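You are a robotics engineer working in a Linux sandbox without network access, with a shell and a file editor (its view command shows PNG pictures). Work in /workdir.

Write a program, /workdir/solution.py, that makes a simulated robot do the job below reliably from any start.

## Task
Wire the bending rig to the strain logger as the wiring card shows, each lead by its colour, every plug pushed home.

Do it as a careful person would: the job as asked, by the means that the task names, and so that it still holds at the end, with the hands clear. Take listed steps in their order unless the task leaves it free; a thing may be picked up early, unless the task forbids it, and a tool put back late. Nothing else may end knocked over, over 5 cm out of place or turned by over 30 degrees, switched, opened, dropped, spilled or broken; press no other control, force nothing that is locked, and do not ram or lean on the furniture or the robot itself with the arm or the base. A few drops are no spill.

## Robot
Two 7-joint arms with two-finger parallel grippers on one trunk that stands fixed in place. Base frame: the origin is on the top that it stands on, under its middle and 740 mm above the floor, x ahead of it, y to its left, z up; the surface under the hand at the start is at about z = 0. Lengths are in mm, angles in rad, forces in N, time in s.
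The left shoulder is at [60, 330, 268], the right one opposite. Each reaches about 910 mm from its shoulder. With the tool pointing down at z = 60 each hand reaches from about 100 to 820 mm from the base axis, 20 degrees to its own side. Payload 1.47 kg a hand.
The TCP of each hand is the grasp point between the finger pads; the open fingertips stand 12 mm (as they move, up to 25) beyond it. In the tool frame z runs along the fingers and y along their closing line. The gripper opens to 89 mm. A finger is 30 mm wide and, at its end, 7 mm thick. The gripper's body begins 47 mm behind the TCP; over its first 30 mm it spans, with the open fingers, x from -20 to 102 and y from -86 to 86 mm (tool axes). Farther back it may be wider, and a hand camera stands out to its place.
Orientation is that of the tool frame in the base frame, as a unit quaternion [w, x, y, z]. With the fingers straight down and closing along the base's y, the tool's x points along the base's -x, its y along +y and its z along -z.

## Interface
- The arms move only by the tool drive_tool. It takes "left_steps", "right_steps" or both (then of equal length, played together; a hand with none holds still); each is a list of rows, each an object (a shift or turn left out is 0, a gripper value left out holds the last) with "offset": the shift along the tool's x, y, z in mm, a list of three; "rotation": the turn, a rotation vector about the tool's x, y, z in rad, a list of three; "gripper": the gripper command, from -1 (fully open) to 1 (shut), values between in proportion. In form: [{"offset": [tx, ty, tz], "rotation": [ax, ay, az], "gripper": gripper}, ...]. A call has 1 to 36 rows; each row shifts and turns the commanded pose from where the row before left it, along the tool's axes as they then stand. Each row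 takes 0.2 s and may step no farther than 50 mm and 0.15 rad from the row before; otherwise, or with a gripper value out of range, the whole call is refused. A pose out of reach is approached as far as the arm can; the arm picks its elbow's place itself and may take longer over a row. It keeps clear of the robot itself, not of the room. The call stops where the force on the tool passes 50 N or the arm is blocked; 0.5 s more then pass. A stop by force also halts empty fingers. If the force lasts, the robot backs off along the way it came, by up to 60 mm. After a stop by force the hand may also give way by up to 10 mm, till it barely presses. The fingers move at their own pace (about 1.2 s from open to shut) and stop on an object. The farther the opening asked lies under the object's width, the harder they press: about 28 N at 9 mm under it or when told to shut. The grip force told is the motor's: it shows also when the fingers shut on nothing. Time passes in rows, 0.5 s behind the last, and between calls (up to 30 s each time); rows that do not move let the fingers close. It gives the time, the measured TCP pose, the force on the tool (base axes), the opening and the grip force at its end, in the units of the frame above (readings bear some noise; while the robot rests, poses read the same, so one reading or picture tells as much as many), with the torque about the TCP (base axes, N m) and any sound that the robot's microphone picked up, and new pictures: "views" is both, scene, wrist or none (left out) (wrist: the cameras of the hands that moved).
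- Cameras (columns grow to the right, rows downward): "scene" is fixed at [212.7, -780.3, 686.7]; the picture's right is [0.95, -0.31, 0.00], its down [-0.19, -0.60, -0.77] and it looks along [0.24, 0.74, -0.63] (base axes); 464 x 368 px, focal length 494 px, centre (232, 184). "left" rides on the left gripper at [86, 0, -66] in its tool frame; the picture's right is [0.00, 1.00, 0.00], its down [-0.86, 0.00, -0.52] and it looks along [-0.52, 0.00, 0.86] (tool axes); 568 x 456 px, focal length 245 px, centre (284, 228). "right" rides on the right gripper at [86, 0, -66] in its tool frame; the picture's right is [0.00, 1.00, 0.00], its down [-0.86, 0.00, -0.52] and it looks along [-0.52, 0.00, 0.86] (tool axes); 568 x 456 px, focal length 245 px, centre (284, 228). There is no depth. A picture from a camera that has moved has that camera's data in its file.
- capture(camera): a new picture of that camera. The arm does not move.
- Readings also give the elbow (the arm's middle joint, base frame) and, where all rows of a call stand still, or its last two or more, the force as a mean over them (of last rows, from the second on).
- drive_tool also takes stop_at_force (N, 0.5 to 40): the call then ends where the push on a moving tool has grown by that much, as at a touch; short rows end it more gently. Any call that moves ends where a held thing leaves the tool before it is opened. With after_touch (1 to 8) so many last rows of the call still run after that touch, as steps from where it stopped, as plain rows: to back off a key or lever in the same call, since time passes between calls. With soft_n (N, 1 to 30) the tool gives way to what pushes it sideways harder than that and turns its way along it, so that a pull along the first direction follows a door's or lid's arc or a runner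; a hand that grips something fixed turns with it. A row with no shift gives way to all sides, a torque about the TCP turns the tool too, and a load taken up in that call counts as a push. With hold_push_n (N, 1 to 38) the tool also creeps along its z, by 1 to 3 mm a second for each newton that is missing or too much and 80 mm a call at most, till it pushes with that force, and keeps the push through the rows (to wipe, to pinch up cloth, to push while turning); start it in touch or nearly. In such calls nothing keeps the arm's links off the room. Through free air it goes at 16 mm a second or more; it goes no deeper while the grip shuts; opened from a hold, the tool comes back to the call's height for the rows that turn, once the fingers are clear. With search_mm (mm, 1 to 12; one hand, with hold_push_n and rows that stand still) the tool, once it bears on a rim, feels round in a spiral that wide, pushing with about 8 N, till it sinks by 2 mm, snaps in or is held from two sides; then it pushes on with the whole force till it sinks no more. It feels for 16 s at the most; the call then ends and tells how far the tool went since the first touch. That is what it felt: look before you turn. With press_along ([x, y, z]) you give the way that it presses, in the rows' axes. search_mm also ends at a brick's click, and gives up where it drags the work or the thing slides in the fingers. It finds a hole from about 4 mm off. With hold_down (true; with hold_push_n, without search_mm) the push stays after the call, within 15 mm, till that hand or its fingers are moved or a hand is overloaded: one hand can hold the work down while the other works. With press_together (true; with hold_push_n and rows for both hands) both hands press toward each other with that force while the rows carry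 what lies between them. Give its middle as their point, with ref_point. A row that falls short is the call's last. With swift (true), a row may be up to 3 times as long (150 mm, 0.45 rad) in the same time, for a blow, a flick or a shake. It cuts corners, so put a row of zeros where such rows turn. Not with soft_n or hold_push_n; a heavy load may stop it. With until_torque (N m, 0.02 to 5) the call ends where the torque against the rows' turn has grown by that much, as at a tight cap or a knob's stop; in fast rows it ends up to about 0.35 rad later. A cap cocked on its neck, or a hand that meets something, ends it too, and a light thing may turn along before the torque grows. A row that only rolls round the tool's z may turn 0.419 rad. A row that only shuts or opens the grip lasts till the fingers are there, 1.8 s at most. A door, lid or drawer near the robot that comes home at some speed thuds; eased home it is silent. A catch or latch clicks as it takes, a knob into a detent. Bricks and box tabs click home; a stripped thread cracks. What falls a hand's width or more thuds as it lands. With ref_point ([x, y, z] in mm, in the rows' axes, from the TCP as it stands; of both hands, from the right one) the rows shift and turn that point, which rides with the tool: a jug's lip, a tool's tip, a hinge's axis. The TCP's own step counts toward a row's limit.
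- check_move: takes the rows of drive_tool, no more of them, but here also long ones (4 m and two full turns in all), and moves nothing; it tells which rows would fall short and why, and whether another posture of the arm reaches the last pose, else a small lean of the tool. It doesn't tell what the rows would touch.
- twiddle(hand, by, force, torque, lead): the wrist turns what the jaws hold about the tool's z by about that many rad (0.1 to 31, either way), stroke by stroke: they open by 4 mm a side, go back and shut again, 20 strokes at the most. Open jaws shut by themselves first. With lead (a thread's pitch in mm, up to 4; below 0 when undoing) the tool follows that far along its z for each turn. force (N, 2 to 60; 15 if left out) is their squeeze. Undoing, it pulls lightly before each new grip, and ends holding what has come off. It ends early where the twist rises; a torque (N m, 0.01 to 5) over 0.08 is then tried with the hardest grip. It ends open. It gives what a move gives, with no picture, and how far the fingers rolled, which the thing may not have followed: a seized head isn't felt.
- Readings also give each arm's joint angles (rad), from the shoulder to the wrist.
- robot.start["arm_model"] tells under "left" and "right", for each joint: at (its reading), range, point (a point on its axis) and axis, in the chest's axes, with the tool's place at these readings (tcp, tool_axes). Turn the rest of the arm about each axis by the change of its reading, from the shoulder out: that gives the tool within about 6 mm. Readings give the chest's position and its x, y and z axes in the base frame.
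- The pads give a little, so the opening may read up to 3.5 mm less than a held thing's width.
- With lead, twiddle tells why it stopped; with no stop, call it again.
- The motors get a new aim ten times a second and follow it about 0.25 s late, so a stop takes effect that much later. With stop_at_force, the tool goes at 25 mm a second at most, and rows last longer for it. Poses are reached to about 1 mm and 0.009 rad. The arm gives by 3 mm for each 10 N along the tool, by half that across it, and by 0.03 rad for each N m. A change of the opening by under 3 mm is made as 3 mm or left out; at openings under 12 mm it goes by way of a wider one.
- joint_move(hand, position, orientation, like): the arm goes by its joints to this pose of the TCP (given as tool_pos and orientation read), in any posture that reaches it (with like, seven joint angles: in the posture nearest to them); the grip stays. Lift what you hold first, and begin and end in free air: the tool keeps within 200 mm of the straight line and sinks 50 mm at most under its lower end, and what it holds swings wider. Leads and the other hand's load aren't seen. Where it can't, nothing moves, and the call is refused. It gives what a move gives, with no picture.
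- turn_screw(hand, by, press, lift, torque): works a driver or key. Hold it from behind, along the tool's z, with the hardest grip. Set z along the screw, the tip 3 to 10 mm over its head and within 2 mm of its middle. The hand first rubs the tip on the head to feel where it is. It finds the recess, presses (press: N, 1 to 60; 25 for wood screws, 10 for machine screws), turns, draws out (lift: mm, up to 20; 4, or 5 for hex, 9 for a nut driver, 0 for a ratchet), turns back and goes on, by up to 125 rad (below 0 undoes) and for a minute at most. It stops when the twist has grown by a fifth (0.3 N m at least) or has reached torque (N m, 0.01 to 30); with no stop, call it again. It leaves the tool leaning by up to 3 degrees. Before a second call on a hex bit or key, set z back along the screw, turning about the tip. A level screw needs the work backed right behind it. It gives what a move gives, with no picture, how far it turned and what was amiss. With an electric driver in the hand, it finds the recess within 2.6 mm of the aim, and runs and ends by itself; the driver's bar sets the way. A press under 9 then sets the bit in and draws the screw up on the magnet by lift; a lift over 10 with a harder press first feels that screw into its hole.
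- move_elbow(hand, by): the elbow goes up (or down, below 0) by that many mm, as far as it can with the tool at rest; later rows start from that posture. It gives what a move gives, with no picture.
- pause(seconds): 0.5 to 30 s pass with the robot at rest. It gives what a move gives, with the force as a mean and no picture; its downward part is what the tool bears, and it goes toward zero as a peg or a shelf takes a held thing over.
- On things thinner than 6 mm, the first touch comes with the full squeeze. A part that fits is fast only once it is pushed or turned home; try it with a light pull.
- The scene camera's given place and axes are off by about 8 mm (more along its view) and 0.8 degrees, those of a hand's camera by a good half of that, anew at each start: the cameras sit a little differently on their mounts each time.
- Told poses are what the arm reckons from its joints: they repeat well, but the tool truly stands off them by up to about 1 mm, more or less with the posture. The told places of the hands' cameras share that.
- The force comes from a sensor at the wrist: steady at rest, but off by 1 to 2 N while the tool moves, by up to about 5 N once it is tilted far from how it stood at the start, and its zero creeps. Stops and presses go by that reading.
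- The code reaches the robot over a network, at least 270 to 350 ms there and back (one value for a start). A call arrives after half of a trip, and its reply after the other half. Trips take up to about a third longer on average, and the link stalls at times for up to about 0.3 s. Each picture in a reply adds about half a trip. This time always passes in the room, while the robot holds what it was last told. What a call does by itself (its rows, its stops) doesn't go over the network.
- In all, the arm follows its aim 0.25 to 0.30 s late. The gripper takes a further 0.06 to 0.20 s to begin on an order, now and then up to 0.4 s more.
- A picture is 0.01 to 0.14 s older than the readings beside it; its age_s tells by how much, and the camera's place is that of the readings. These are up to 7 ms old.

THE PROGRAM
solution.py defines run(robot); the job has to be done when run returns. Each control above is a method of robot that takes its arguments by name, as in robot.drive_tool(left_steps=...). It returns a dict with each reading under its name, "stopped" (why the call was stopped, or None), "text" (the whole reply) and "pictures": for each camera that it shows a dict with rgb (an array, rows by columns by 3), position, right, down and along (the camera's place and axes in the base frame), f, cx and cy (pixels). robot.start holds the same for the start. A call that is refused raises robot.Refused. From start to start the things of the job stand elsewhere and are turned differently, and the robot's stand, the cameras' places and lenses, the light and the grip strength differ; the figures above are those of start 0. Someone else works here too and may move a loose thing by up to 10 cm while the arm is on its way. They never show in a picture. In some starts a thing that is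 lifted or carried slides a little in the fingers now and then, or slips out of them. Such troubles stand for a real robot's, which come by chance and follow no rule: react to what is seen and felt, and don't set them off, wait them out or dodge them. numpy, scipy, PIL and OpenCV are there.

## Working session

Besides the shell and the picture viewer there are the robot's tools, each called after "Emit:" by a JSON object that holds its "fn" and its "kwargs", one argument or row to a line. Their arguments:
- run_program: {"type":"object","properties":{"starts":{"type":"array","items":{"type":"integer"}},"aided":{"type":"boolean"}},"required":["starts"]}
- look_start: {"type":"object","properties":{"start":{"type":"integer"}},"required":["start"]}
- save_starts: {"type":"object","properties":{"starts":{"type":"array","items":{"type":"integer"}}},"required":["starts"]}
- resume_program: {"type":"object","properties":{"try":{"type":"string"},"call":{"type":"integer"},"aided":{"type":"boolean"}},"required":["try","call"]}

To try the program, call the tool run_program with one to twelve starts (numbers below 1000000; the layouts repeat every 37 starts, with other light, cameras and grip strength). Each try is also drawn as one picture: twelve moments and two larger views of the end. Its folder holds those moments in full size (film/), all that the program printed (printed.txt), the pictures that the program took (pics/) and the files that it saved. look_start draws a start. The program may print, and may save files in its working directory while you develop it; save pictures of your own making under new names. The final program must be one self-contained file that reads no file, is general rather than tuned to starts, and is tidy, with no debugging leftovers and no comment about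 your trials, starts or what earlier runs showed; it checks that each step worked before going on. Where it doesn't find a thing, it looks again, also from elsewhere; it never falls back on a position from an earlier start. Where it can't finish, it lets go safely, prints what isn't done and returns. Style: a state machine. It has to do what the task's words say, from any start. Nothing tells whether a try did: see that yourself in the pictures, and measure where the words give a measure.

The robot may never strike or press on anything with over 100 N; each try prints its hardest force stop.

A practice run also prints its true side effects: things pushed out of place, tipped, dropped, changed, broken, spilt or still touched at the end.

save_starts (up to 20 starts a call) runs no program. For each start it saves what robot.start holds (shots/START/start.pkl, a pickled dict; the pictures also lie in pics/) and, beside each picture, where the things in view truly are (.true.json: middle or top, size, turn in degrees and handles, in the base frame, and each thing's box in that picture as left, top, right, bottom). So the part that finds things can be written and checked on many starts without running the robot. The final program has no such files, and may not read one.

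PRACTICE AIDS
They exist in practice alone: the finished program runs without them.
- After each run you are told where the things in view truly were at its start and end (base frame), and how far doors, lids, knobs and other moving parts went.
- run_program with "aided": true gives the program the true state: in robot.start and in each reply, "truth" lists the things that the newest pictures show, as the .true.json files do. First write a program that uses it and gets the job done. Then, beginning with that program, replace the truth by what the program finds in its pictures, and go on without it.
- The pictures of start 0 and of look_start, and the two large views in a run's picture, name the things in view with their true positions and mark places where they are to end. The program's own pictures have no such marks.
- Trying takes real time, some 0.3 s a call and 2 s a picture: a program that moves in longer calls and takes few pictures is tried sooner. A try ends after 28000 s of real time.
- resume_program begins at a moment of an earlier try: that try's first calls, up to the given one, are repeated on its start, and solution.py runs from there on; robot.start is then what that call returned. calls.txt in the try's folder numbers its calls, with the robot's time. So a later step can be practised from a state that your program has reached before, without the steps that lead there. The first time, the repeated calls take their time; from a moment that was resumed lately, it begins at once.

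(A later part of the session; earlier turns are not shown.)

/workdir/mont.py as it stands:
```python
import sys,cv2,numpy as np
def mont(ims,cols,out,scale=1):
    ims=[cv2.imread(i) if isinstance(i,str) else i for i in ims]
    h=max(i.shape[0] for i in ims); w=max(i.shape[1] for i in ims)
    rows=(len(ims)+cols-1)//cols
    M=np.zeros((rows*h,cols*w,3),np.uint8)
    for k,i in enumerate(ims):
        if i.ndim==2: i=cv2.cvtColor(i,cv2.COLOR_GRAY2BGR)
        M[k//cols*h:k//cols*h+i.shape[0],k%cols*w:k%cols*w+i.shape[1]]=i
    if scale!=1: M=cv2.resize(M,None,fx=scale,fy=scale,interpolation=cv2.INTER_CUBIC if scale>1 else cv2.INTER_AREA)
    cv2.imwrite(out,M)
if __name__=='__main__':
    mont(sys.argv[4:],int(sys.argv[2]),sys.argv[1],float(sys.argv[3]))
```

View /workdir/tmp/a.png

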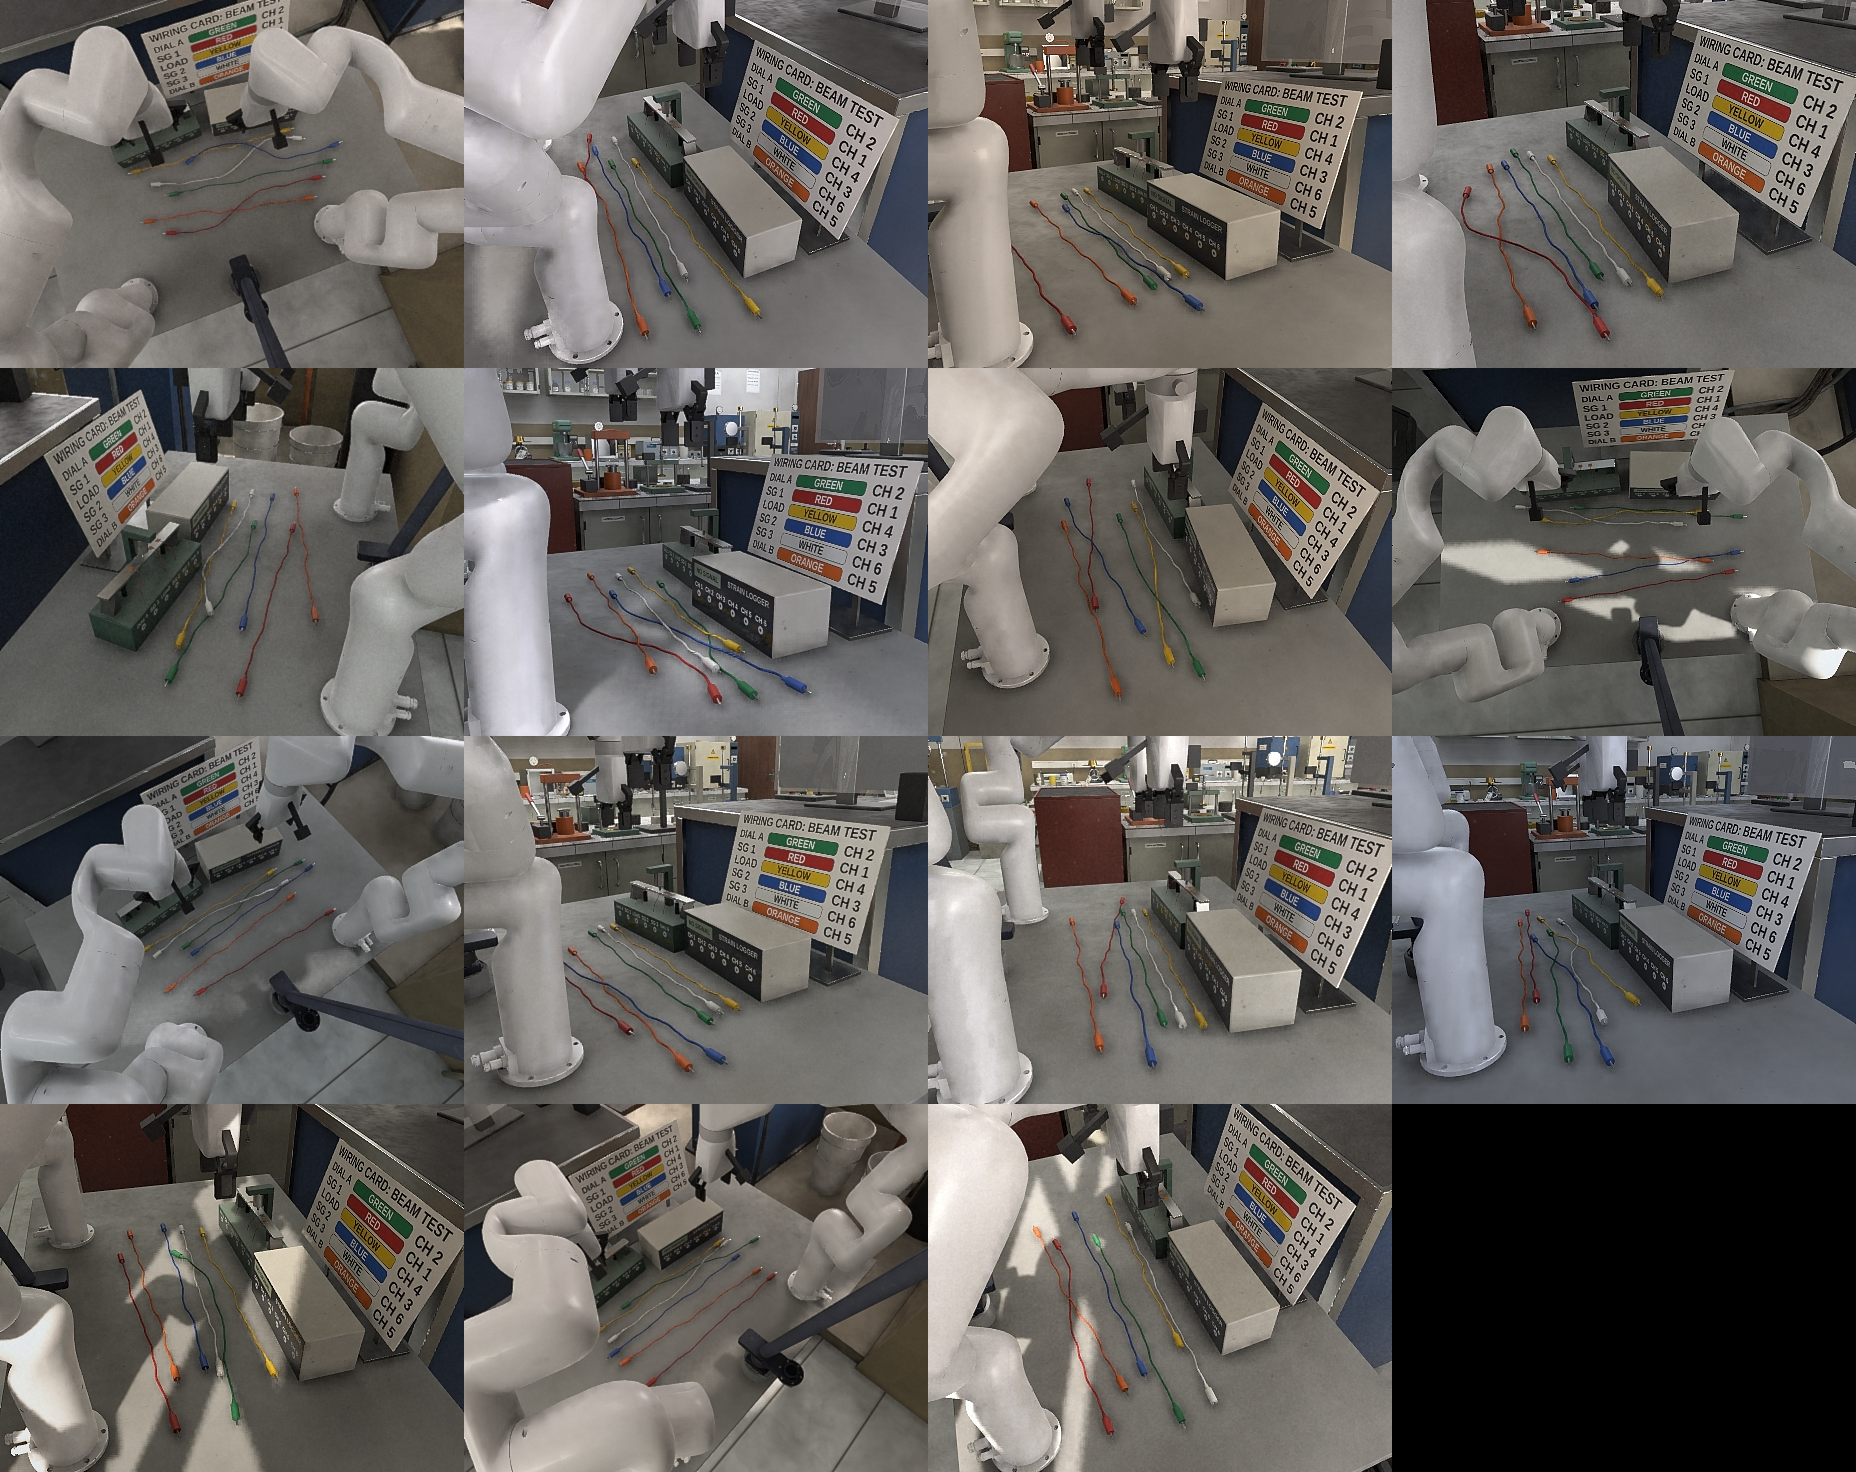

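```bash
cd /workdir && python3 - <<'E'
import pickle,json,numpy as np,cv2
from mont import mont
names=set()
ims=[]
col=dict(green=(0,160,0),red=(0,0,220),yellow=(0,220,220),blue=(220,60,0),white=(255,255,255),orange=(0,120,255))
for s in range(27):
    T={}
    for c in ('scene','left','right'):
        for t in json.load(open(f'shots/{s}/pics/000_{c}.true.json'))['things']:
            T[(t['name'],tuple(t.get('centre',[])))]=t; names.add(t['name'])
    print(s,' '.join(f"{t['name'][0]}({t['centre'][0]:.0f},{t['centre'][1]:.0f},{t['centre'][2]:.0f}|{(t['yaw']+90)%180-90:.0f})" for t in T.values() if 'plug' in t['name']))
print(names)
E
```

```text
0 g(333,297,7|0) g(332,-233,7|-1) r(225,267,7|-1) r(219,-263,7|-2) y(422,270,7|-2) y(403,-260,7|-2) b(309,226,7|-1) b(301,-304,7|-1) w(372,238,7|1) w(371,-292,7|0)
1 g(345,384,7|6) g(449,-120,7|-16) r(194,206,7|-5) r(146,-321,7|-6) y(386,237,7|-22) y(434,-275,7|6) b(302,232,7|-4) b(269,-297,7|-4) w(418,240,7|7) w(396,-282,7|1)
2 g(380,340,7|3) g(419,-184,7|1) r(200,216,7|-3) r(174,-313,7|-4) y(408,250,7|28) y(399,-260,7|3) b(308,221,7|2) b(327,-308,7|2) w(366,273,7|0) w(366,-257,7|0)
3 g(373,258,7|-1) g(368,-272,7|-1) r(178,446,7|0) r(180,-84,7|-1) y(350,365,7|0) y(350,-165,7|0) b(258,356,7|-1) b(250,-174,7|-1) w(320,325,7|0) w(308,-205,7|-1)
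4 g(332,132,7|1) g(342,-398,7|1) r(272,282,7|-5) r(205,-243,7|-13) y(438,280,7|0) y(433,-250,7|-1) b(317,224,7|-1) b(307,-306,7|-1) w(373,84,7|7) w(433,-443,7|7)
5 g(336,252,7|10) g(333,-278,7|2) r(182,-312,7|-5) y(400,136,7|-16) y(260,-375,7|-14) b(296,245,7|0) b(296,-285,7|2) w(352,173,7|5) w(414,-354,7|6) o(356,347,7|-7)
6 g(282,153,7|0) g(282,-377,7|-1) r(156,127,7|2) r(178,-403,7|1) y(378,149,7|-1) y(364,-380,7|-2) b(366,56,7|-7) b(291,-468,7|-8) w(337,228,7|-3) w(383,-293,7|18)
7 g(409,184,7|-47) g(269,-305,7|-5) r(273,389,7|-4) r(233,-139,7|-14) y(481,197,7|-20) y(395,-323,7|-6) b(317,359,7|-1) b(305,-170,7|-1) w(496,413,7|-13) w(373,-103,7|-13)
8 g(342,98,7|-2) g(229,-417,7|-13) r(297,314,7|-10) r(207,-208,7|-11) y(429,85,7|3) y(359,-436,7|1) b(298,206,7|-8) b(297,-318,7|-7) w(391,268,7|-1) w(430,-246,7|34)
9 g(336,189,7|4) g(417,-334,7|6) r(319,366,7|-10) r(172,-138,7|-19) y(403,335,7|0) y(402,-195,7|0) b(171,186,7|-13) b(269,-306,7|-13) w(372,305,7|1) w(352,-213,7|22)
10 g(332,255,7|0) g(331,-275,7|-2) r(191,-354,7|8) y(412,255,7|-1) y(402,-275,7|-1) b(384,349,7|-1) b(293,-158,7|11) w(302,255,8|18) w(369,-256,7|0) o(198,218,7|9)
11 g(331,306,7|5) g(383,-221,7|12) r(175,-214,7|-8) y(369,192,7|0) y(364,-333,7|9) b(262,238,7|0) b(264,-292,7|0) w(317,233,7|0) w(313,-297,7|0) o(191,-327,7|-12)
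12 g(334,125,7|-8) g(261,-399,7|-8) r(216,172,7|-19) r(221,-342,7|-10) y(451,219,7|-4) y(413,-310,7|-5) b(423,41,7|19) b(307,-446,7|2) w(386,171,7|-17) w(372,-335,7|-23)
13 g(243,132,7|-1) g(232,-398,7|-2) r(224,292,7|-17) y(301,111,7|4) y(337,-418,7|4) b(220,217,7|-3) b(213,-312,7|-1) w(283,243,7|-2) w(260,-286,7|-2) o(166,158,7|0)
14 g(332,253,7|0) g(332,-277,7|-1) r(174,-333,7|3) y(400,265,7|0) y(400,-265,7|0) b(310,159,7|-3) b(365,-365,7|6) w(368,273,7|0) w(368,-257,7|0) o(245,227,7|10)
15 g(334,406,7|0) g(332,-124,7|-1) r(191,246,7|-20) r(287,-247,7|-1) y(405,328,7|0) y(398,-202,7|-1) b(296,345,7|0) b(296,-185,7|0) w(366,373,7|0) w(366,-157,7|0)
16 g(393,343,7|-6) g(334,-181,7|-1) r(262,341,7|-4) r(228,-188,7|-5) y(403,265,7|1) y(412,-265,7|1) b(290,189,7|2) b(307,-340,7|2) w(368,168,11|22) w(372,-347,7|2)
17 g(431,144,7|-8) g(362,-377,7|1) r(209,134,7|-2) r(315,-365,7|-12) y(403,285,7|0) y(416,-244,7|6) b(305,115,7|-4) b(433,-394,7|12) w(356,242,7|-2) w(350,-287,7|4)
18 g(339,80,7|-1) g(390,-446,7|5) r(283,297,7|-6) r(226,-229,7|-3) y(391,123,7|0) y(343,-404,7|0) b(206,199,7|5) b(306,-320,7|12) w(418,252,7|-5) w(441,-275,7|4)
19 g(441,195,7|-6) g(376,-330,7|-5) r(142,247,7|6) r(196,-281,7|5) y(410,318,7|-15) y(403,-207,7|3) b(202,221,7|6) b(257,-307,7|6) w(456,388,7|-7) w(363,-131,7|-9)
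20 g(331,175,7|3) g(371,-350,7|-5) r(173,215,7|-3) r(151,-315,7|-3) y(398,292,7|0) y(398,-238,7|0) b(295,162,7|4) b(331,-367,7|5) w(360,270,7|8) w(333,-254,7|-2)
21 g(332,153,7|0) g(332,-377,7|-1) r(168,201,7|4) r(203,-328,7|3) y(400,165,7|0) y(400,-365,7|0) b(202,44,7|7) b(281,-479,7|9) w(366,173,7|0) w(366,-357,7|0)
22 g(336,285,7|0) g(335,-245,7|-1) r(349,386,7|-13) r(244,-132,7|-5) y(400,265,7|0) y(400,-265,7|0) b(309,194,7|-2) b(297,-336,7|-1) w(366,273,7|0) w(366,-257,7|0)
23 g(284,117,7|0) g(206,-406,7|-9) r(191,-216,7|-8) y(280,232,7|9) y(359,-290,7|9) b(237,91,7|4) b(259,-434,7|0) w(330,189,7|13) w(285,-330,7|-3) o(221,225,7|-13)
24 g(326,165,7|34) g(340,-348,7|-9) r(184,182,7|5) r(233,-345,7|4) y(415,256,7|-1) y(435,-273,7|2) b(314,308,7|0) b(312,-222,7|0) w(363,285,7|-2) w(338,-244,7|-6)
25 g(430,150,7|-5) g(311,-364,7|-10) r(182,256,7|-2) r(165,-273,7|-3) y(417,267,7|-2) y(397,-260,7|-4) b(326,274,7|-2) b(307,-255,7|-2) w(364,250,7|0) w(377,-277,7|-2)
26 g(330,136,7|0) g(334,-394,7|0) r(229,162,7|8) r(204,-363,7|2) y(412,288,7|-1) y(399,-242,7|-2) b(303,255,7|0) b(304,-275,7|0) w(424,147,7|-1) w(406,-383,7|-2)
{'green lead', 'orange plug', 'white plug', 'yellow lead', 'blue plug', 'red lead', 'orange lead', 'white lead', 'blue lead', 'red plug', 'green plug', 'yellow plug'}
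```

Emit:
{"fn": "look_start", "kwargs": {
  "start": 6
}}

```text
time: 0.0
left_tool_pos: [384.2, 77.7, 386.5]
left_orientation: [0.0, -0.001, 1.0, 0.0]
left_ft_force: [0.0, 0.0, 0.0]
left_wrist_torque: [0.0, 0.0, 0.0]
left_finger_gap: 88.8
left_finger_force: 0.2
left_joint angles: [0.81, -0.213, -0.127, 1.81, -0.026, 1.543, -2.452]
left_elbow: [57.0, 342.1, 565.2]
right_tool_pos: [147.9, -720.8, 339.1]
right_orientation: [0.0, 0.001, 1.0, 0.0]
right_ft_force: [0.0, 0.0, 0.0]
right_wrist_torque: [0.0, 0.0, 0.0]
right_finger_gap: 88.8
right_finger_force: 0.0
right_joint angles: [-1.356, -0.265, 0.007, 1.997, 0.002, 1.41, 1.792]
right_elbow: [55.1, -304.8, 565.0]
chest position: [0.0, 0.1, 267.8]
chest axes: [[1.0, -0.0004, 0.0], [0.0004, 1.0, 0.0], [0.0, 0.0, 1.0]]
pictures: runs/003_start6/pics/000_scene.png, runs/003_start6/pics/000_right.png, runs/003_start6/pics/000_left.png
```

```bash
cd /workdir && python3 mont.py tmp/a.png 3 1 runs/003_start6/pics/000_{scene,right,left}.png; python3 - <<'E'
import pickle,json,numpy as np
for s in range(27):
    d=pickle.load(open(f'shots/{s}/start.pkl','rb'))
    print(s,d['left_joint angles'],d['right_joint angles'])
E
```

```text
0 [0.639, -0.431, -0.281, 2.18, -0.119, 1.379, -2.737] [1.44, -0.421, -0.862, 2.086, -0.323, 1.351, -2.445]
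1 [1.456, -0.803, -0.766, 2.077, -0.529, 1.688, -2.342] [0.834, -0.298, -0.182, 2.119, -0.054, 1.316, -2.466]
2 [0.686, -0.328, -0.072, 1.99, -0.023, 1.48, -2.522] [1.36, -0.63, -0.792, 2.166, -0.436, 1.463, -2.417]
3 [-0.81, -0.585, 0.365, 2.246, 0.199, 1.45, 2.615] [0.504, 0.105, 0.166, 1.632, -0.017, 1.407, -2.47]
4 [0.848, -0.274, -0.185, 1.826, -0.051, 1.587, -2.473] [1.126, -0.508, -0.438, 2.035, -0.208, 1.573, -2.403]
5 [1.457, -0.346, -0.881, 2.065, -0.274, 1.312, -2.463] [1.412, -0.511, -0.852, 2.159, -0.386, 1.354, -2.426]
6 [0.81, -0.213, -0.127, 1.81, -0.026, 1.543, -2.452] [-1.356, -0.265, 0.007, 1.997, 0.002, 1.41, 1.792]
7 [1.464, -0.651, -0.841, 2.115, -0.471, 1.503, -2.37] [0.756, -0.237, -0.086, 1.995, -0.019, 1.382, -2.464]
8 [0.674, -0.323, -0.058, 2.1, -0.019, 1.363, -2.519] [1.33, -0.689, -0.74, 2.115, -0.443, 1.573, -2.426]
9 [-1.007, -0.614, 0.782, 2.206, 0.422, 1.415, 2.747] [0.764, -0.244, -0.096, 1.965, -0.023, 1.421, -2.466]
10 [0.923, -0.548, -0.323, 2.21, -0.168, 1.457, -2.478] [1.052, -0.48, -0.4, 2.159, -0.183, 1.431, -2.423]
11 [0.686, -0.278, -0.255, 2.131, -0.073, 1.283, -2.681] [1.429, -0.459, -0.852, 2.098, -0.347, 1.372, -2.438]
12 [0.808, -0.209, -0.127, 1.77, -0.026, 1.58, -2.459] [1.052, -0.531, -0.414, 2.217, -0.208, 1.422, -2.419]
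13 [0.684, -0.339, -0.073, 2.075, -0.024, 1.403, -2.522] [1.105, -0.597, -0.436, 2.131, -0.241, 1.56, -2.403]
14 [0.935, -0.332, -0.271, 1.986, -0.087, 1.477, -2.454] [1.396, -0.572, -0.815, 2.122, -0.408, 1.447, -2.419]
15 [1.0, -0.869, -0.545, 2.206, -0.412, 1.714, -2.578] [0.461, 0.084, 0.192, 1.611, -0.016, 1.45, -2.489]
16 [0.897, -0.538, -0.291, 2.018, -0.148, 1.641, -2.506] [1.049, -0.443, -0.386, 2.11, -0.162, 1.449, -2.424]
17 [1.145, -0.492, -0.442, 1.955, -0.206, 1.635, -2.405] [1.04, -0.415, -0.375, 2.066, -0.147, 1.468, -2.429]
18 [0.667, -0.314, -0.049, 2.145, -0.016, 1.312, -2.517] [1.255, -0.81, -0.721, 2.25, -0.499, 1.562, -2.426]
19 [1.339, -0.689, -0.757, 2.143, -0.452, 1.541, -2.419] [0.965, -0.37, -0.319, 2.185, -0.117, 1.311, -2.443]
20 [0.941, -0.417, -0.305, 2.152, -0.126, 1.393, -2.459] [1.073, -0.511, -0.405, 2.066, -0.194, 1.55, -2.423]
21 [0.696, -0.211, -0.019, 2.059, -0.005, 1.293, -2.463] [1.133, -0.742, -0.431, 2.089, -0.291, 1.74, -2.388]
22 [1.419, -0.752, -0.829, 2.217, -0.531, 1.499, -2.353] [0.845, -0.276, -0.178, 2.025, -0.049, 1.389, -2.459]
23 [0.693, -0.264, -0.248, 2.082, -0.068, 1.316, -2.674] [1.054, -0.489, -0.403, 2.168, -0.185, 1.429, -2.419]
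24 [1.058, -0.504, -0.389, 2.012, -0.185, 1.6, -2.435] [1.096, -0.545, -0.426, 2.086, -0.215, 1.559, -2.412]
25 [0.649, -0.424, -0.295, 2.25, -0.124, 1.302, -2.73] [1.096, -0.541, -0.436, 2.169, -0.222, 1.473, -2.405]
26 [1.077, -0.517, -0.422, 2.175, -0.204, 1.449, -2.412] [1.077, -0.525, -0.41, 2.079, -0.202, 1.552, -2.421]
```

View /workdir/tmp/a.png

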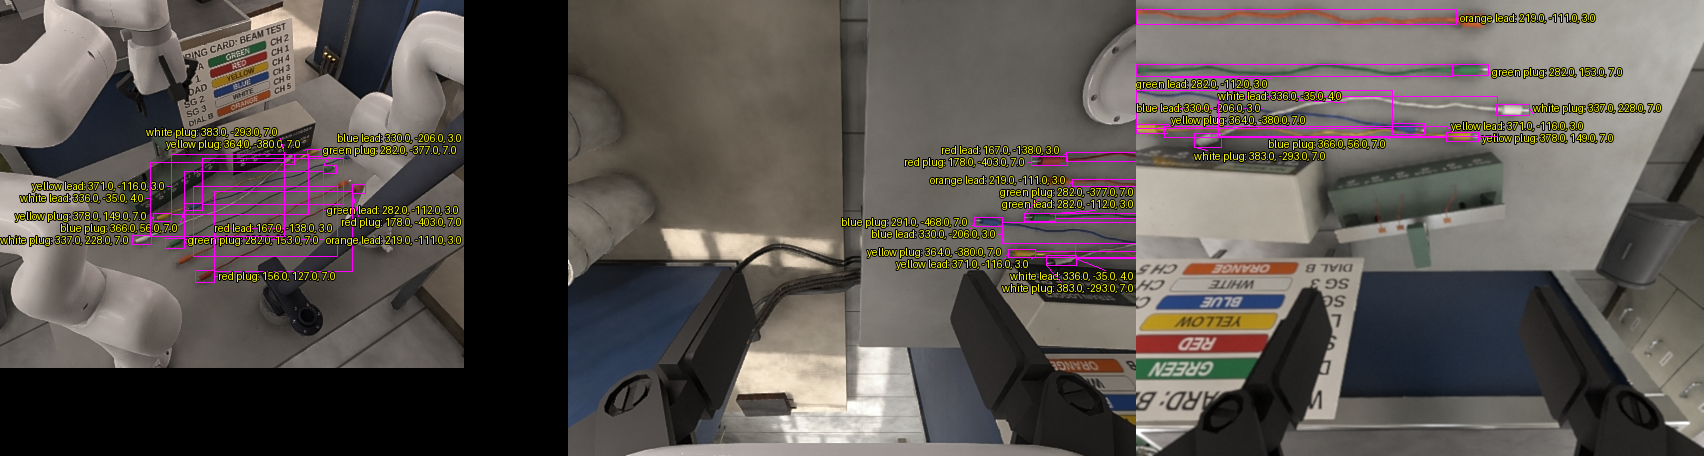

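```bash
cd /workdir && cat > exlib.py <<'E'
import numpy as np, pickle, time
from scipy.spatial.transform import Rotation as Rot
def quat_R(q): return Rot.from_quat([q[1],q[2],q[3],q[0]]).as_matrix()
def R_quat(R):
    q=Rot.from_matrix(R).as_quat(); return [float(q[3]),float(q[0]),float(q[1]),float(q[2])]
def tool_R(yaw,lean=0.):
    yaw=np.radians(yaw); lean=np.radians(lean)
    d=np.array([np.cos(yaw),np.sin(yaw),0]); Z=np.array([0,0,1.])
    z=np.sin(lean)*d-np.cos(lean)*Z; x=-np.cos(lean)*d-np.sin(lean)*Z
    return np.c_[x,np.cross(z,x),z]
class X:
    def __init__(s,robot): s.r=robot; s.last=robot.start; s.log=[('start',robot.start)]
    def pose(s,h): return np.array(s.last[h+'_tool_pos']),quat_R(s.last[h+'_orientation'])
    def rows(s,h,p,R,step=40,rs=0.14,grip=None):
        p0,R0=s.pose(h); p=np.array(p,float)
        rv=Rot.from_matrix(R0.T@R).as_rotvec()
        n=int(max(1,np.ceil(np.linalg.norm(p-p0)/step),np.ceil(np.linalg.norm(rv)/rs)))
        out=[]
        for i in range(n):
            Ri=R0@Rot.from_rotvec(rv*i/n).as_matrix()
            row={'offset':[float(v) for v in Ri.T@(p-p0)/n],'rotation':[float(v) for v in rv/n]}
            if grip is not None: row['gripper']=grip
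            out.append(row)
        return out
    def call(s,tag,name,**k):
        t=time.time(); r=getattr(s.r,name)(**k)
        if 'left_tool_pos' in r or 'right_tool_pos' in r: s.last={**s.last,**r}
        s.log.append((tag,r)); print('##',tag,name,'real %.1f'%(time.time()-t),'stopped',r.get('stopped'))
        return r
    def brief(s,h):
        r=s.last; print('   t',r['time'],r[h+'_tool_pos'],r[h+'_orientation'],'F',r[h+'_ft_force'],'T',r[h+'_wrist_torque'],'gap',r[h+'_finger_gap'],r[h+'_finger_force'],r[h+'_joint angles'])
    def go(s,tag,h,p,R,views='wrist',step=40,grip=None,**k):
        r=s.call(tag,'drive_tool',**{h+'_steps':s.rows(h,p,R,step,grip=grip)},views=views,**k); s.brief(h); return r
    def save(s): pickle.dump(s.log,open('log.pkl','wb'))
def g_of(mm): return float(np.clip(1-2*mm/89,-1,1))
E
cat exlib.py > solution.py; cat >> solution.py <<'E'
def run(robot):
    x=X(robot)
    print([k for k in dir(robot) if not k.startswith('_')])
    r=x.go('L1','left',[380,200,160],tool_R(0,15)); print(r['text']); print(r.keys())
    x.go('L2','left',[420,200,90],tool_R(0,15))
    x.go('L3','left',[420,240,90],tool_R(-25,15))
    x.go('L4','left',[420,160,90],tool_R(25,15),grip=g_of(14))
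    x.go('L5','left',[333,297,200],tool_R(90,0),grip=-1)
    x.go('L6','left',[333,297,70],tool_R(90,10),grip=g_of(30))
    x.go('R1','right',[380,-150,160],tool_R(0,15))
    x.go('R2','right',[420,-150,90],tool_R(0,15))
    x.go('R3','right',[420,-110,90],tool_R(-25,15))
    x.go('R4','right',[420,-190,90],tool_R(25,15),grip=g_of(14))
    x.go('R5','right',[420,-150,260],tool_R(0,45),grip=-1)
    for p,y in (([480,300,60],0),([480,400,60],0),([480,450,60],-15),([420,450,60],-15),([540,480,60],-20)):
        r=x.call('chk','check_move',left_steps=x.rows('left',p,tool_R(y,10))); print(p,y,r)
    r=x.call('cap','capture',camera='scene'); print(r['text'],r.keys())
    x.save()
E
```

```text
(no output)
```

Emit:
{"fn": "run_program", "kwargs": {
  "starts": [0],
  "aided": true
}}

```text
start 0: the program ran to its end; ended at 25 s after 17 calls; force stops 0; side effects: none; picture: runs/004_start0/film.png
truly, at the start (base frame, mm): green lead middle [332.0, 32.0, 3.0]; green plug middle [333.0, 297.0, 7.0], turned 0.0 degrees; green plug middle [332.0, -233.0, 7.0], turned -1.0 degrees; red lead middle [221.0, 2.0, 3.0]; red plug middle [225.0, 267.0, 7.0], turned -1.0 degrees; red plug middle [219.0, -263.0, 7.0], turned -2.0 degrees; yellow lead middle [411.0, 5.0, 3.0]; yellow plug middle [422.0, 270.0, 7.0], turned 178.0 degrees; yellow plug middle [403.0, -260.0, 7.0], turned -2.0 degrees; blue lead middle [306.0, -39.0, 3.0]; blue plug middle [309.0, 226.0, 7.0], turned -1.0 degrees; blue plug middle [301.0, -304.0, 7.0], turned 179.0 degrees; white lead middle [372.0, -27.0, 3.0]; white plug middle [372.0, 238.0, 7.0], turned -179.0 degrees; white plug middle [371.0, -292.0, 7.0], turned -180.0 degrees; orange lead middle [261.0, -12.0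, 3.0]
truly, at the end (base frame, mm): green lead middle [332.0, 32.0, 3.0]; green plug middle [333.0, 297.0, 7.0], turned 0.0 degrees; green plug middle [332.0, -233.0, 7.0], turned -1.0 degrees; red lead middle [221.0, 2.0, 3.0]; red plug middle [225.0, 267.0, 7.0], turned -1.0 degrees; red plug middle [219.0, -263.0, 7.0], turned -2.0 degrees; yellow lead middle [411.0, 5.0, 3.0]; yellow plug middle [422.0, 270.0, 7.0], turned 178.0 degrees; yellow plug middle [403.0, -260.0, 7.0], turned -2.0 degrees; blue lead middle [306.0, -39.0, 3.0]; blue plug middle [309.0, 226.0, 7.0], turned -1.0 degrees; blue plug middle [301.0, -304.0, 7.0], turned 179.0 degrees; white lead middle [372.0, -27.0, 3.0]; white plug middle [372.0, 238.0, 7.0], turned -179.0 degrees; white plug middle [371.0, -292.0, 7.0], turned -180.0 degrees; orange lead middle [261.0, -12.0, 3.0]
ch': '', 'truth': [{'name': 'green lead', 'centre': [332.0, 32.0, 3.0], 'corners': [[332.0, -208.0, 7.0], [332.0, -208.0, 7.0], [333.0, 272.0, 7.0], [333.0, 272.0, 7.0]], 'top_z': 8.0}, {'name': 'green plug', 'centre': [333.0, 297.0, 7.0], 'size': [14.0, 14.0, 54.0], 'yaw': 0.0, 'tilt': 90, 'foot_top_z': [0.0, 14.0]}, {'name': 'green plug', 'centre': [332.0, -233.0, 7.0], 'size': [14.0, 14.0, 54.0], 'yaw': -1.0, 'tilt': 90, 'foot_top_z': [0.0, 14.0]}, {'name': 'red lead', 'centre': [221.0, 2.0, 3.0], 'corners': [[219.0, -238.0, 7.0], [219.0, -238.0, 7.0], [224.0, 242.0, 7.0], [224.0, 242.0, 7.0]], 'top_z': 8.0}, {'name': 'red plug', 'centre': [225.0, 267.0, 7.0], 'size': [14.0, 14.0, 54.0], 'yaw': -1.0, 'tilt': 90, 'foot_top_z': [0.0, 14.0]}, {'name': 'red plug', 'centre': [219.0, -263.0, 7.0], 'size': [14.0, 14.0, 54.0], 'yaw': -2.0, 'tilt': 90, 'foot_top_z': [0.0, 14.0]}, {'name': 'yellow lead', 'centre': [411.0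, 5.0, 3.0], 'corners': [[403.0, -235.0, 7.0], [421.0, 245.0, 7.0], [421.0, 245.0, 7.0], [403.0, -235.0, 7.0]], 'top_z': 8.0}, {'name': 'yellow plug', 'centre': [422.0, 270.0, 7.0], 'size': [14.0, 14.0, 54.0], 'yaw': 178.0, 'tilt': 90, 'foot_top_z': [0.0, 14.0]}, {'name': 'yellow plug', 'centre': [403.0, -260.0, 7.0], 'size': [14.0, 14.0, 54.0], 'yaw': -2.0, 'tilt': 90, 'foot_top_z': [0.0, 14.0]}, {'name': 'blue lead', 'centre': [306.0, -39.0, 3.0], 'corners': [[301.0, -279.0, 7.0], [301.0, -279.0, 7.0], [309.0, 201.0, 7.0], [309.0, 201.0, 7.0]], 'top_z': 8.0}, {'name': 'blue plug', 'centre': [309.0, 226.0, 7.0], 'size': [14.0, 14.0, 54.0], 'yaw': -1.0, 'tilt': 90, 'foot_top_z': [-2.0, 15.0]}, {'name': 'blue plug', 'centre': [301.0, -304.0, 7.0], 'size': [14.0, 14.0, 54.0], 'yaw': 179.0, 'tilt': 90, 'foot_top_z': [-2.0, 15.0]}, {'name': 'white lead', 'centre': [372.0, -27.0, 3.0], 'corners': [[371.0, -267.0, 7.0], [371.0, -267.0, 7.0], [372.0, 213.0, 7.0], [372.0, 213.0, 7.0]], 'top_z': 8.0}, {'name': 'white plug', 'centre': [372.0, 238.0, 7.0], 'size': [14.0, 14.0, 54.0], 'yaw': -179.0, 'tilt': 90, 'foot_top_z': [0.0, 14.0]}, {'name': 'white plug', 'centre': [371.0, -292.0, 7.0], 'size': [14.0, 14.0, 54.0], 'yaw': -180.0, 'tilt': 90, 'foot_top_z': [0.0, 14.0]}, {'name': 'orange lead', 'centre': [261.0, -12.0, 3.0], 'corners': [[258.0, -252.0, 7.0], [258.0, -252.0, 7.0], [262.0, 228.0, 7.0], [262.0, 228.0, 7.0]], 'top_z': 8.0}], 'pictures': {}}
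## cap capture real 0.4 stopped None
taken dict_keys(['stopped', 'text', 'taken', 'truth', 'pictures'])
```

```bash
cd /workdir/runs/004_start0; ls . pics; cut -c1-520 printed.txt | sed "s/'truth.*//"; cat calls.txt | cut -c1-150
```

```text
.:
calls.txt
film
film.png
log.pkl
pics
printed.txt
solution.py

pics:
000_left.json
000_left.png
000_right.json
000_right.png
000_scene.json
000_scene.png
001_left.json
001_left.png
002_left.json
002_left.png
003_left.json
003_left.png
005_left.json
005_left.png
006_left.json
006_left.png
008_left.json
008_left.png
009_right.json
009_right.png
010_right.json
010_right.png
012_right.json
012_right.png
013_right.json
013_right.png
014_right.json
014_right.png
021_scene.json
021_scene.png
['Refused', 'start']
## L1 drive_tool real 1.3 stopped None
   t 1.8 [378.9, 200.8, 160.3] [0.13, 0.0, 0.992, 0.0] F [-0.2, 0.0, 0.0] T [0.01, -0.02, 0.01] gap 88.8 0.0 [0.585, -0.51, -0.168, 2.791, -0.318, 0.641, -2.477]
time: 1.8
left_tool_pos: [378.9, 200.8, 160.3]
left_orientation: [0.13, 0.0, 0.992, 0.0]
left_ft_force: [-0.2, 0.0, 0.0]
left_wrist_torque: [0.01, -0.02, 0.01]
left_finger_gap: 88.8
left_finger_force: 0.0
left_joint angles: [0.585, -0.51, -0.168, 2.791, -0.318, 0.641, -2.477]
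left_elbow: [-17.1, 391.1, 549.1]
right_tool_pos: [431.0, -168.7, 299.5]
right_orientation: [0.0, 0.0, 1.0, 0.0]
right_ft_force: [0.0, 0.0, 0.1]
right_wrist_torque: [0.0, 0.0, 0.0]
right_finger_gap: 88.8
right_finger_force: 0.1
right_joint angles: [1.44, -0.421, -0.862, 2.086, -0.325, 1.351, -2.445]
right_elbow: [88.0, -423.1, 549.1]
left joints allow a turn about the tool's z of: [1.222, -6.283]
chest position: [0.1, -0.1, 268.0]
chest axes: [[1.0, 0.0, 0.0], [0.0, 1.0, 0.0], [0.0, 0.0, 1.0]]
dict_keys(['stopped', 'text', 'time', 'left_tool_pos', 'left_orientation', 'left_ft_force', 'left_wrist_torque', 'left_finger_gap', 'left_finger_force', 'left_joint angles', 'left_elbow', 'right_tool_pos', 'right_orientation', 'right_ft_force', 'right_wrist_torque', 'right_finger_gap', 'right_finger_force', 'right_joint angles', 'right_elbow', "left joints allow a turn about the tool's z of", 'chest position', 'chest axes', 
## L2 drive_tool real 1.2 stopped None
   t 3.4 [420.4, 199.4, 89.6] [0.129, 0.002, 0.992, 0.0] F [-0.3, -0.1, 0.0] T [0.02, -0.03, 0.02] gap 88.8 0.1 [0.552, -0.148, -0.215, 2.74, -0.372, 0.319, -2.47]
## L3 drive_tool real 1.3 stopped None
   t 5.3 [420.5, 240.3, 90.3] [0.131, 0.215, 0.967, -0.028] F [0.1, 0.1, 0.0] T [-0.01, 0.01, 0.01] gap 88.8 0.0 [0.979, -0.272, -0.853, 2.794, -0.435, 0.297, -3.061]
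## L4 drive_tool real 1.7 stopped None
   t 7.7 [420.0, 159.5, 89.9] [0.128, -0.216, 0.967, 0.029] F [0.2, -0.1, 0.0] T [0.01, 0.04, 0.02] gap 14.5 0.1 [0.869, -0.068, -0.377, 2.606, -0.515, 0.494, -1.768]
## L5 drive_tool real 1.7 stopped None
   t 10.6 [332.4, 297.8, 199.9] [-0.001, -0.707, 0.708, -0.001] F [-0.3, 0.1, 0.0] T [-0.01, -0.05, 0.0] gap 88.8 0.1 [0.565, -0.737, -0.401, 2.7, -0.288, 1.154, -1.192]
## L6 drive_tool real 1.3 stopped None
   t 12.5 [333.2, 297.0, 70.3] [-0.059, 0.706, -0.703, -0.063] F [0.0, 0.0, 0.1] T [-0.01, 0.01, 0.0] gap 29.7 0.1 [0.538, -0.337, -0.361, 2.869, -0.461, 0.684, -0.997]
## R1 drive_tool real 1.3 stopped None
   t 14.3 [379.9, -150.2, 160.1] [0.128, 0.002, 0.992, -0.002] F [-0.1, 0.0, -0.2] T [0.0, 0.0, 0.01] gap 88.8 0.1 [1.276, -0.503, -0.707, 2.669, -0.698, 0.773, -2.051]
## R2 drive_tool real 1.3 stopped None
   t 16.0 [416.7, -149.8, 91.2] [0.131, 0.003, 0.991, -0.004] F [-11.8, -2.0, 7.4] T [-0.38, -0.04, -0.57] gap 89.9 2.1 [1.361, -0.138, -0.908, 2.651, -0.611, 0.407, -2.143]
## R3 drive_tool real 1.9 stopped None
   t 17.8 [415.8, -112.0, 84.2] [0.124, 0.203, 0.971, -0.029] F [-13.4, -3.6, -4.4] T [-0.03, 0.12, 0.27] gap 87.6 0.0 [1.415, 0.028, -0.806, 2.527, -0.426, 0.503, -1.752]
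## R4 drive_tool real 2.3 stopped None
   t 20.4 [417.6, -184.4, 91.2] [0.134, -0.211, 0.968, 0.03] F [-20.9, 4.9, 3.8] T [-0.13, -0.28, -0.11] gap 12.4 0.0 [1.365, -0.279, -1.098, 2.733, -0.66, 0.326, -2.717]
## R5 drive_tool real 1.9 stopped None
   t 22.4 [429.0, -154.5, 264.0] [0.386, 0.003, 0.922, 0.004] F [0.1, -0.1, 0.2] T [0.01, 0.03, 0.01] gap 88.8 0.0 [0.862, -0.637, -0.29, 2.721, -1.14, 0.62, -1.733]
## chk check_move real 0.2 stopped None
[480, 300, 60] 0 {'stopped': None, 'text': 'every row is in reach', 'every row is in reach': '', 
## chk check_move real 0.3 stopped None
[480, 400, 60] 0 {'stopped': None, 'text': 'every row is in reach', 'every row is in reach': '', 
## chk check_move real 0.2 stopped None
[480, 450, 60] -15 {'stopped': None, 'text': 'every row is in reach', 'every row is in reach': '', 
## chk check_move real 0.2 stopped None
[420, 450, 60] -15 {'stopped': None, 'text': 'every row is in reach', 'every row is in reach': '', 
## chk check_move real 0.3 stopped None
[540, 480, 60] -20 {'stopped': None, 'text': 'every row is in reach', 'every row is in reach': '', 
## cap capture real 0.4 stopped None
taken dict_keys(['stopped', 'text', 'taken', 
1 1.8 s drive_tool
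2 3.4 s drive_tool
3 5.3 s drive_tool
4 7.7 s drive_tool
5 10.6 s drive_tool
6 12.5 s drive_tool
7 14.3 s drive_tool
8 16.0 s drive_tool
9 17.8 s drive_tool
10 20.4 s drive_tool
11 22.4 s drive_tool
12 22.9 s check_move
13 23.3 s check_move
14 23.6 s check_move
15 24.0 s check_move
16 24.3 s check_move
17 24.6 s capture
```

```bash
cd /workdir && P=runs/004_start0/pics; python3 mont.py tmp/a.png 3 1.1 $P/00[1-8]_left.png; python3 mont.py tmp/b.png 3 1.1 $P/009_right.png $P/01*_right.png $P/021_scene.png
```

```text
(no output)
```

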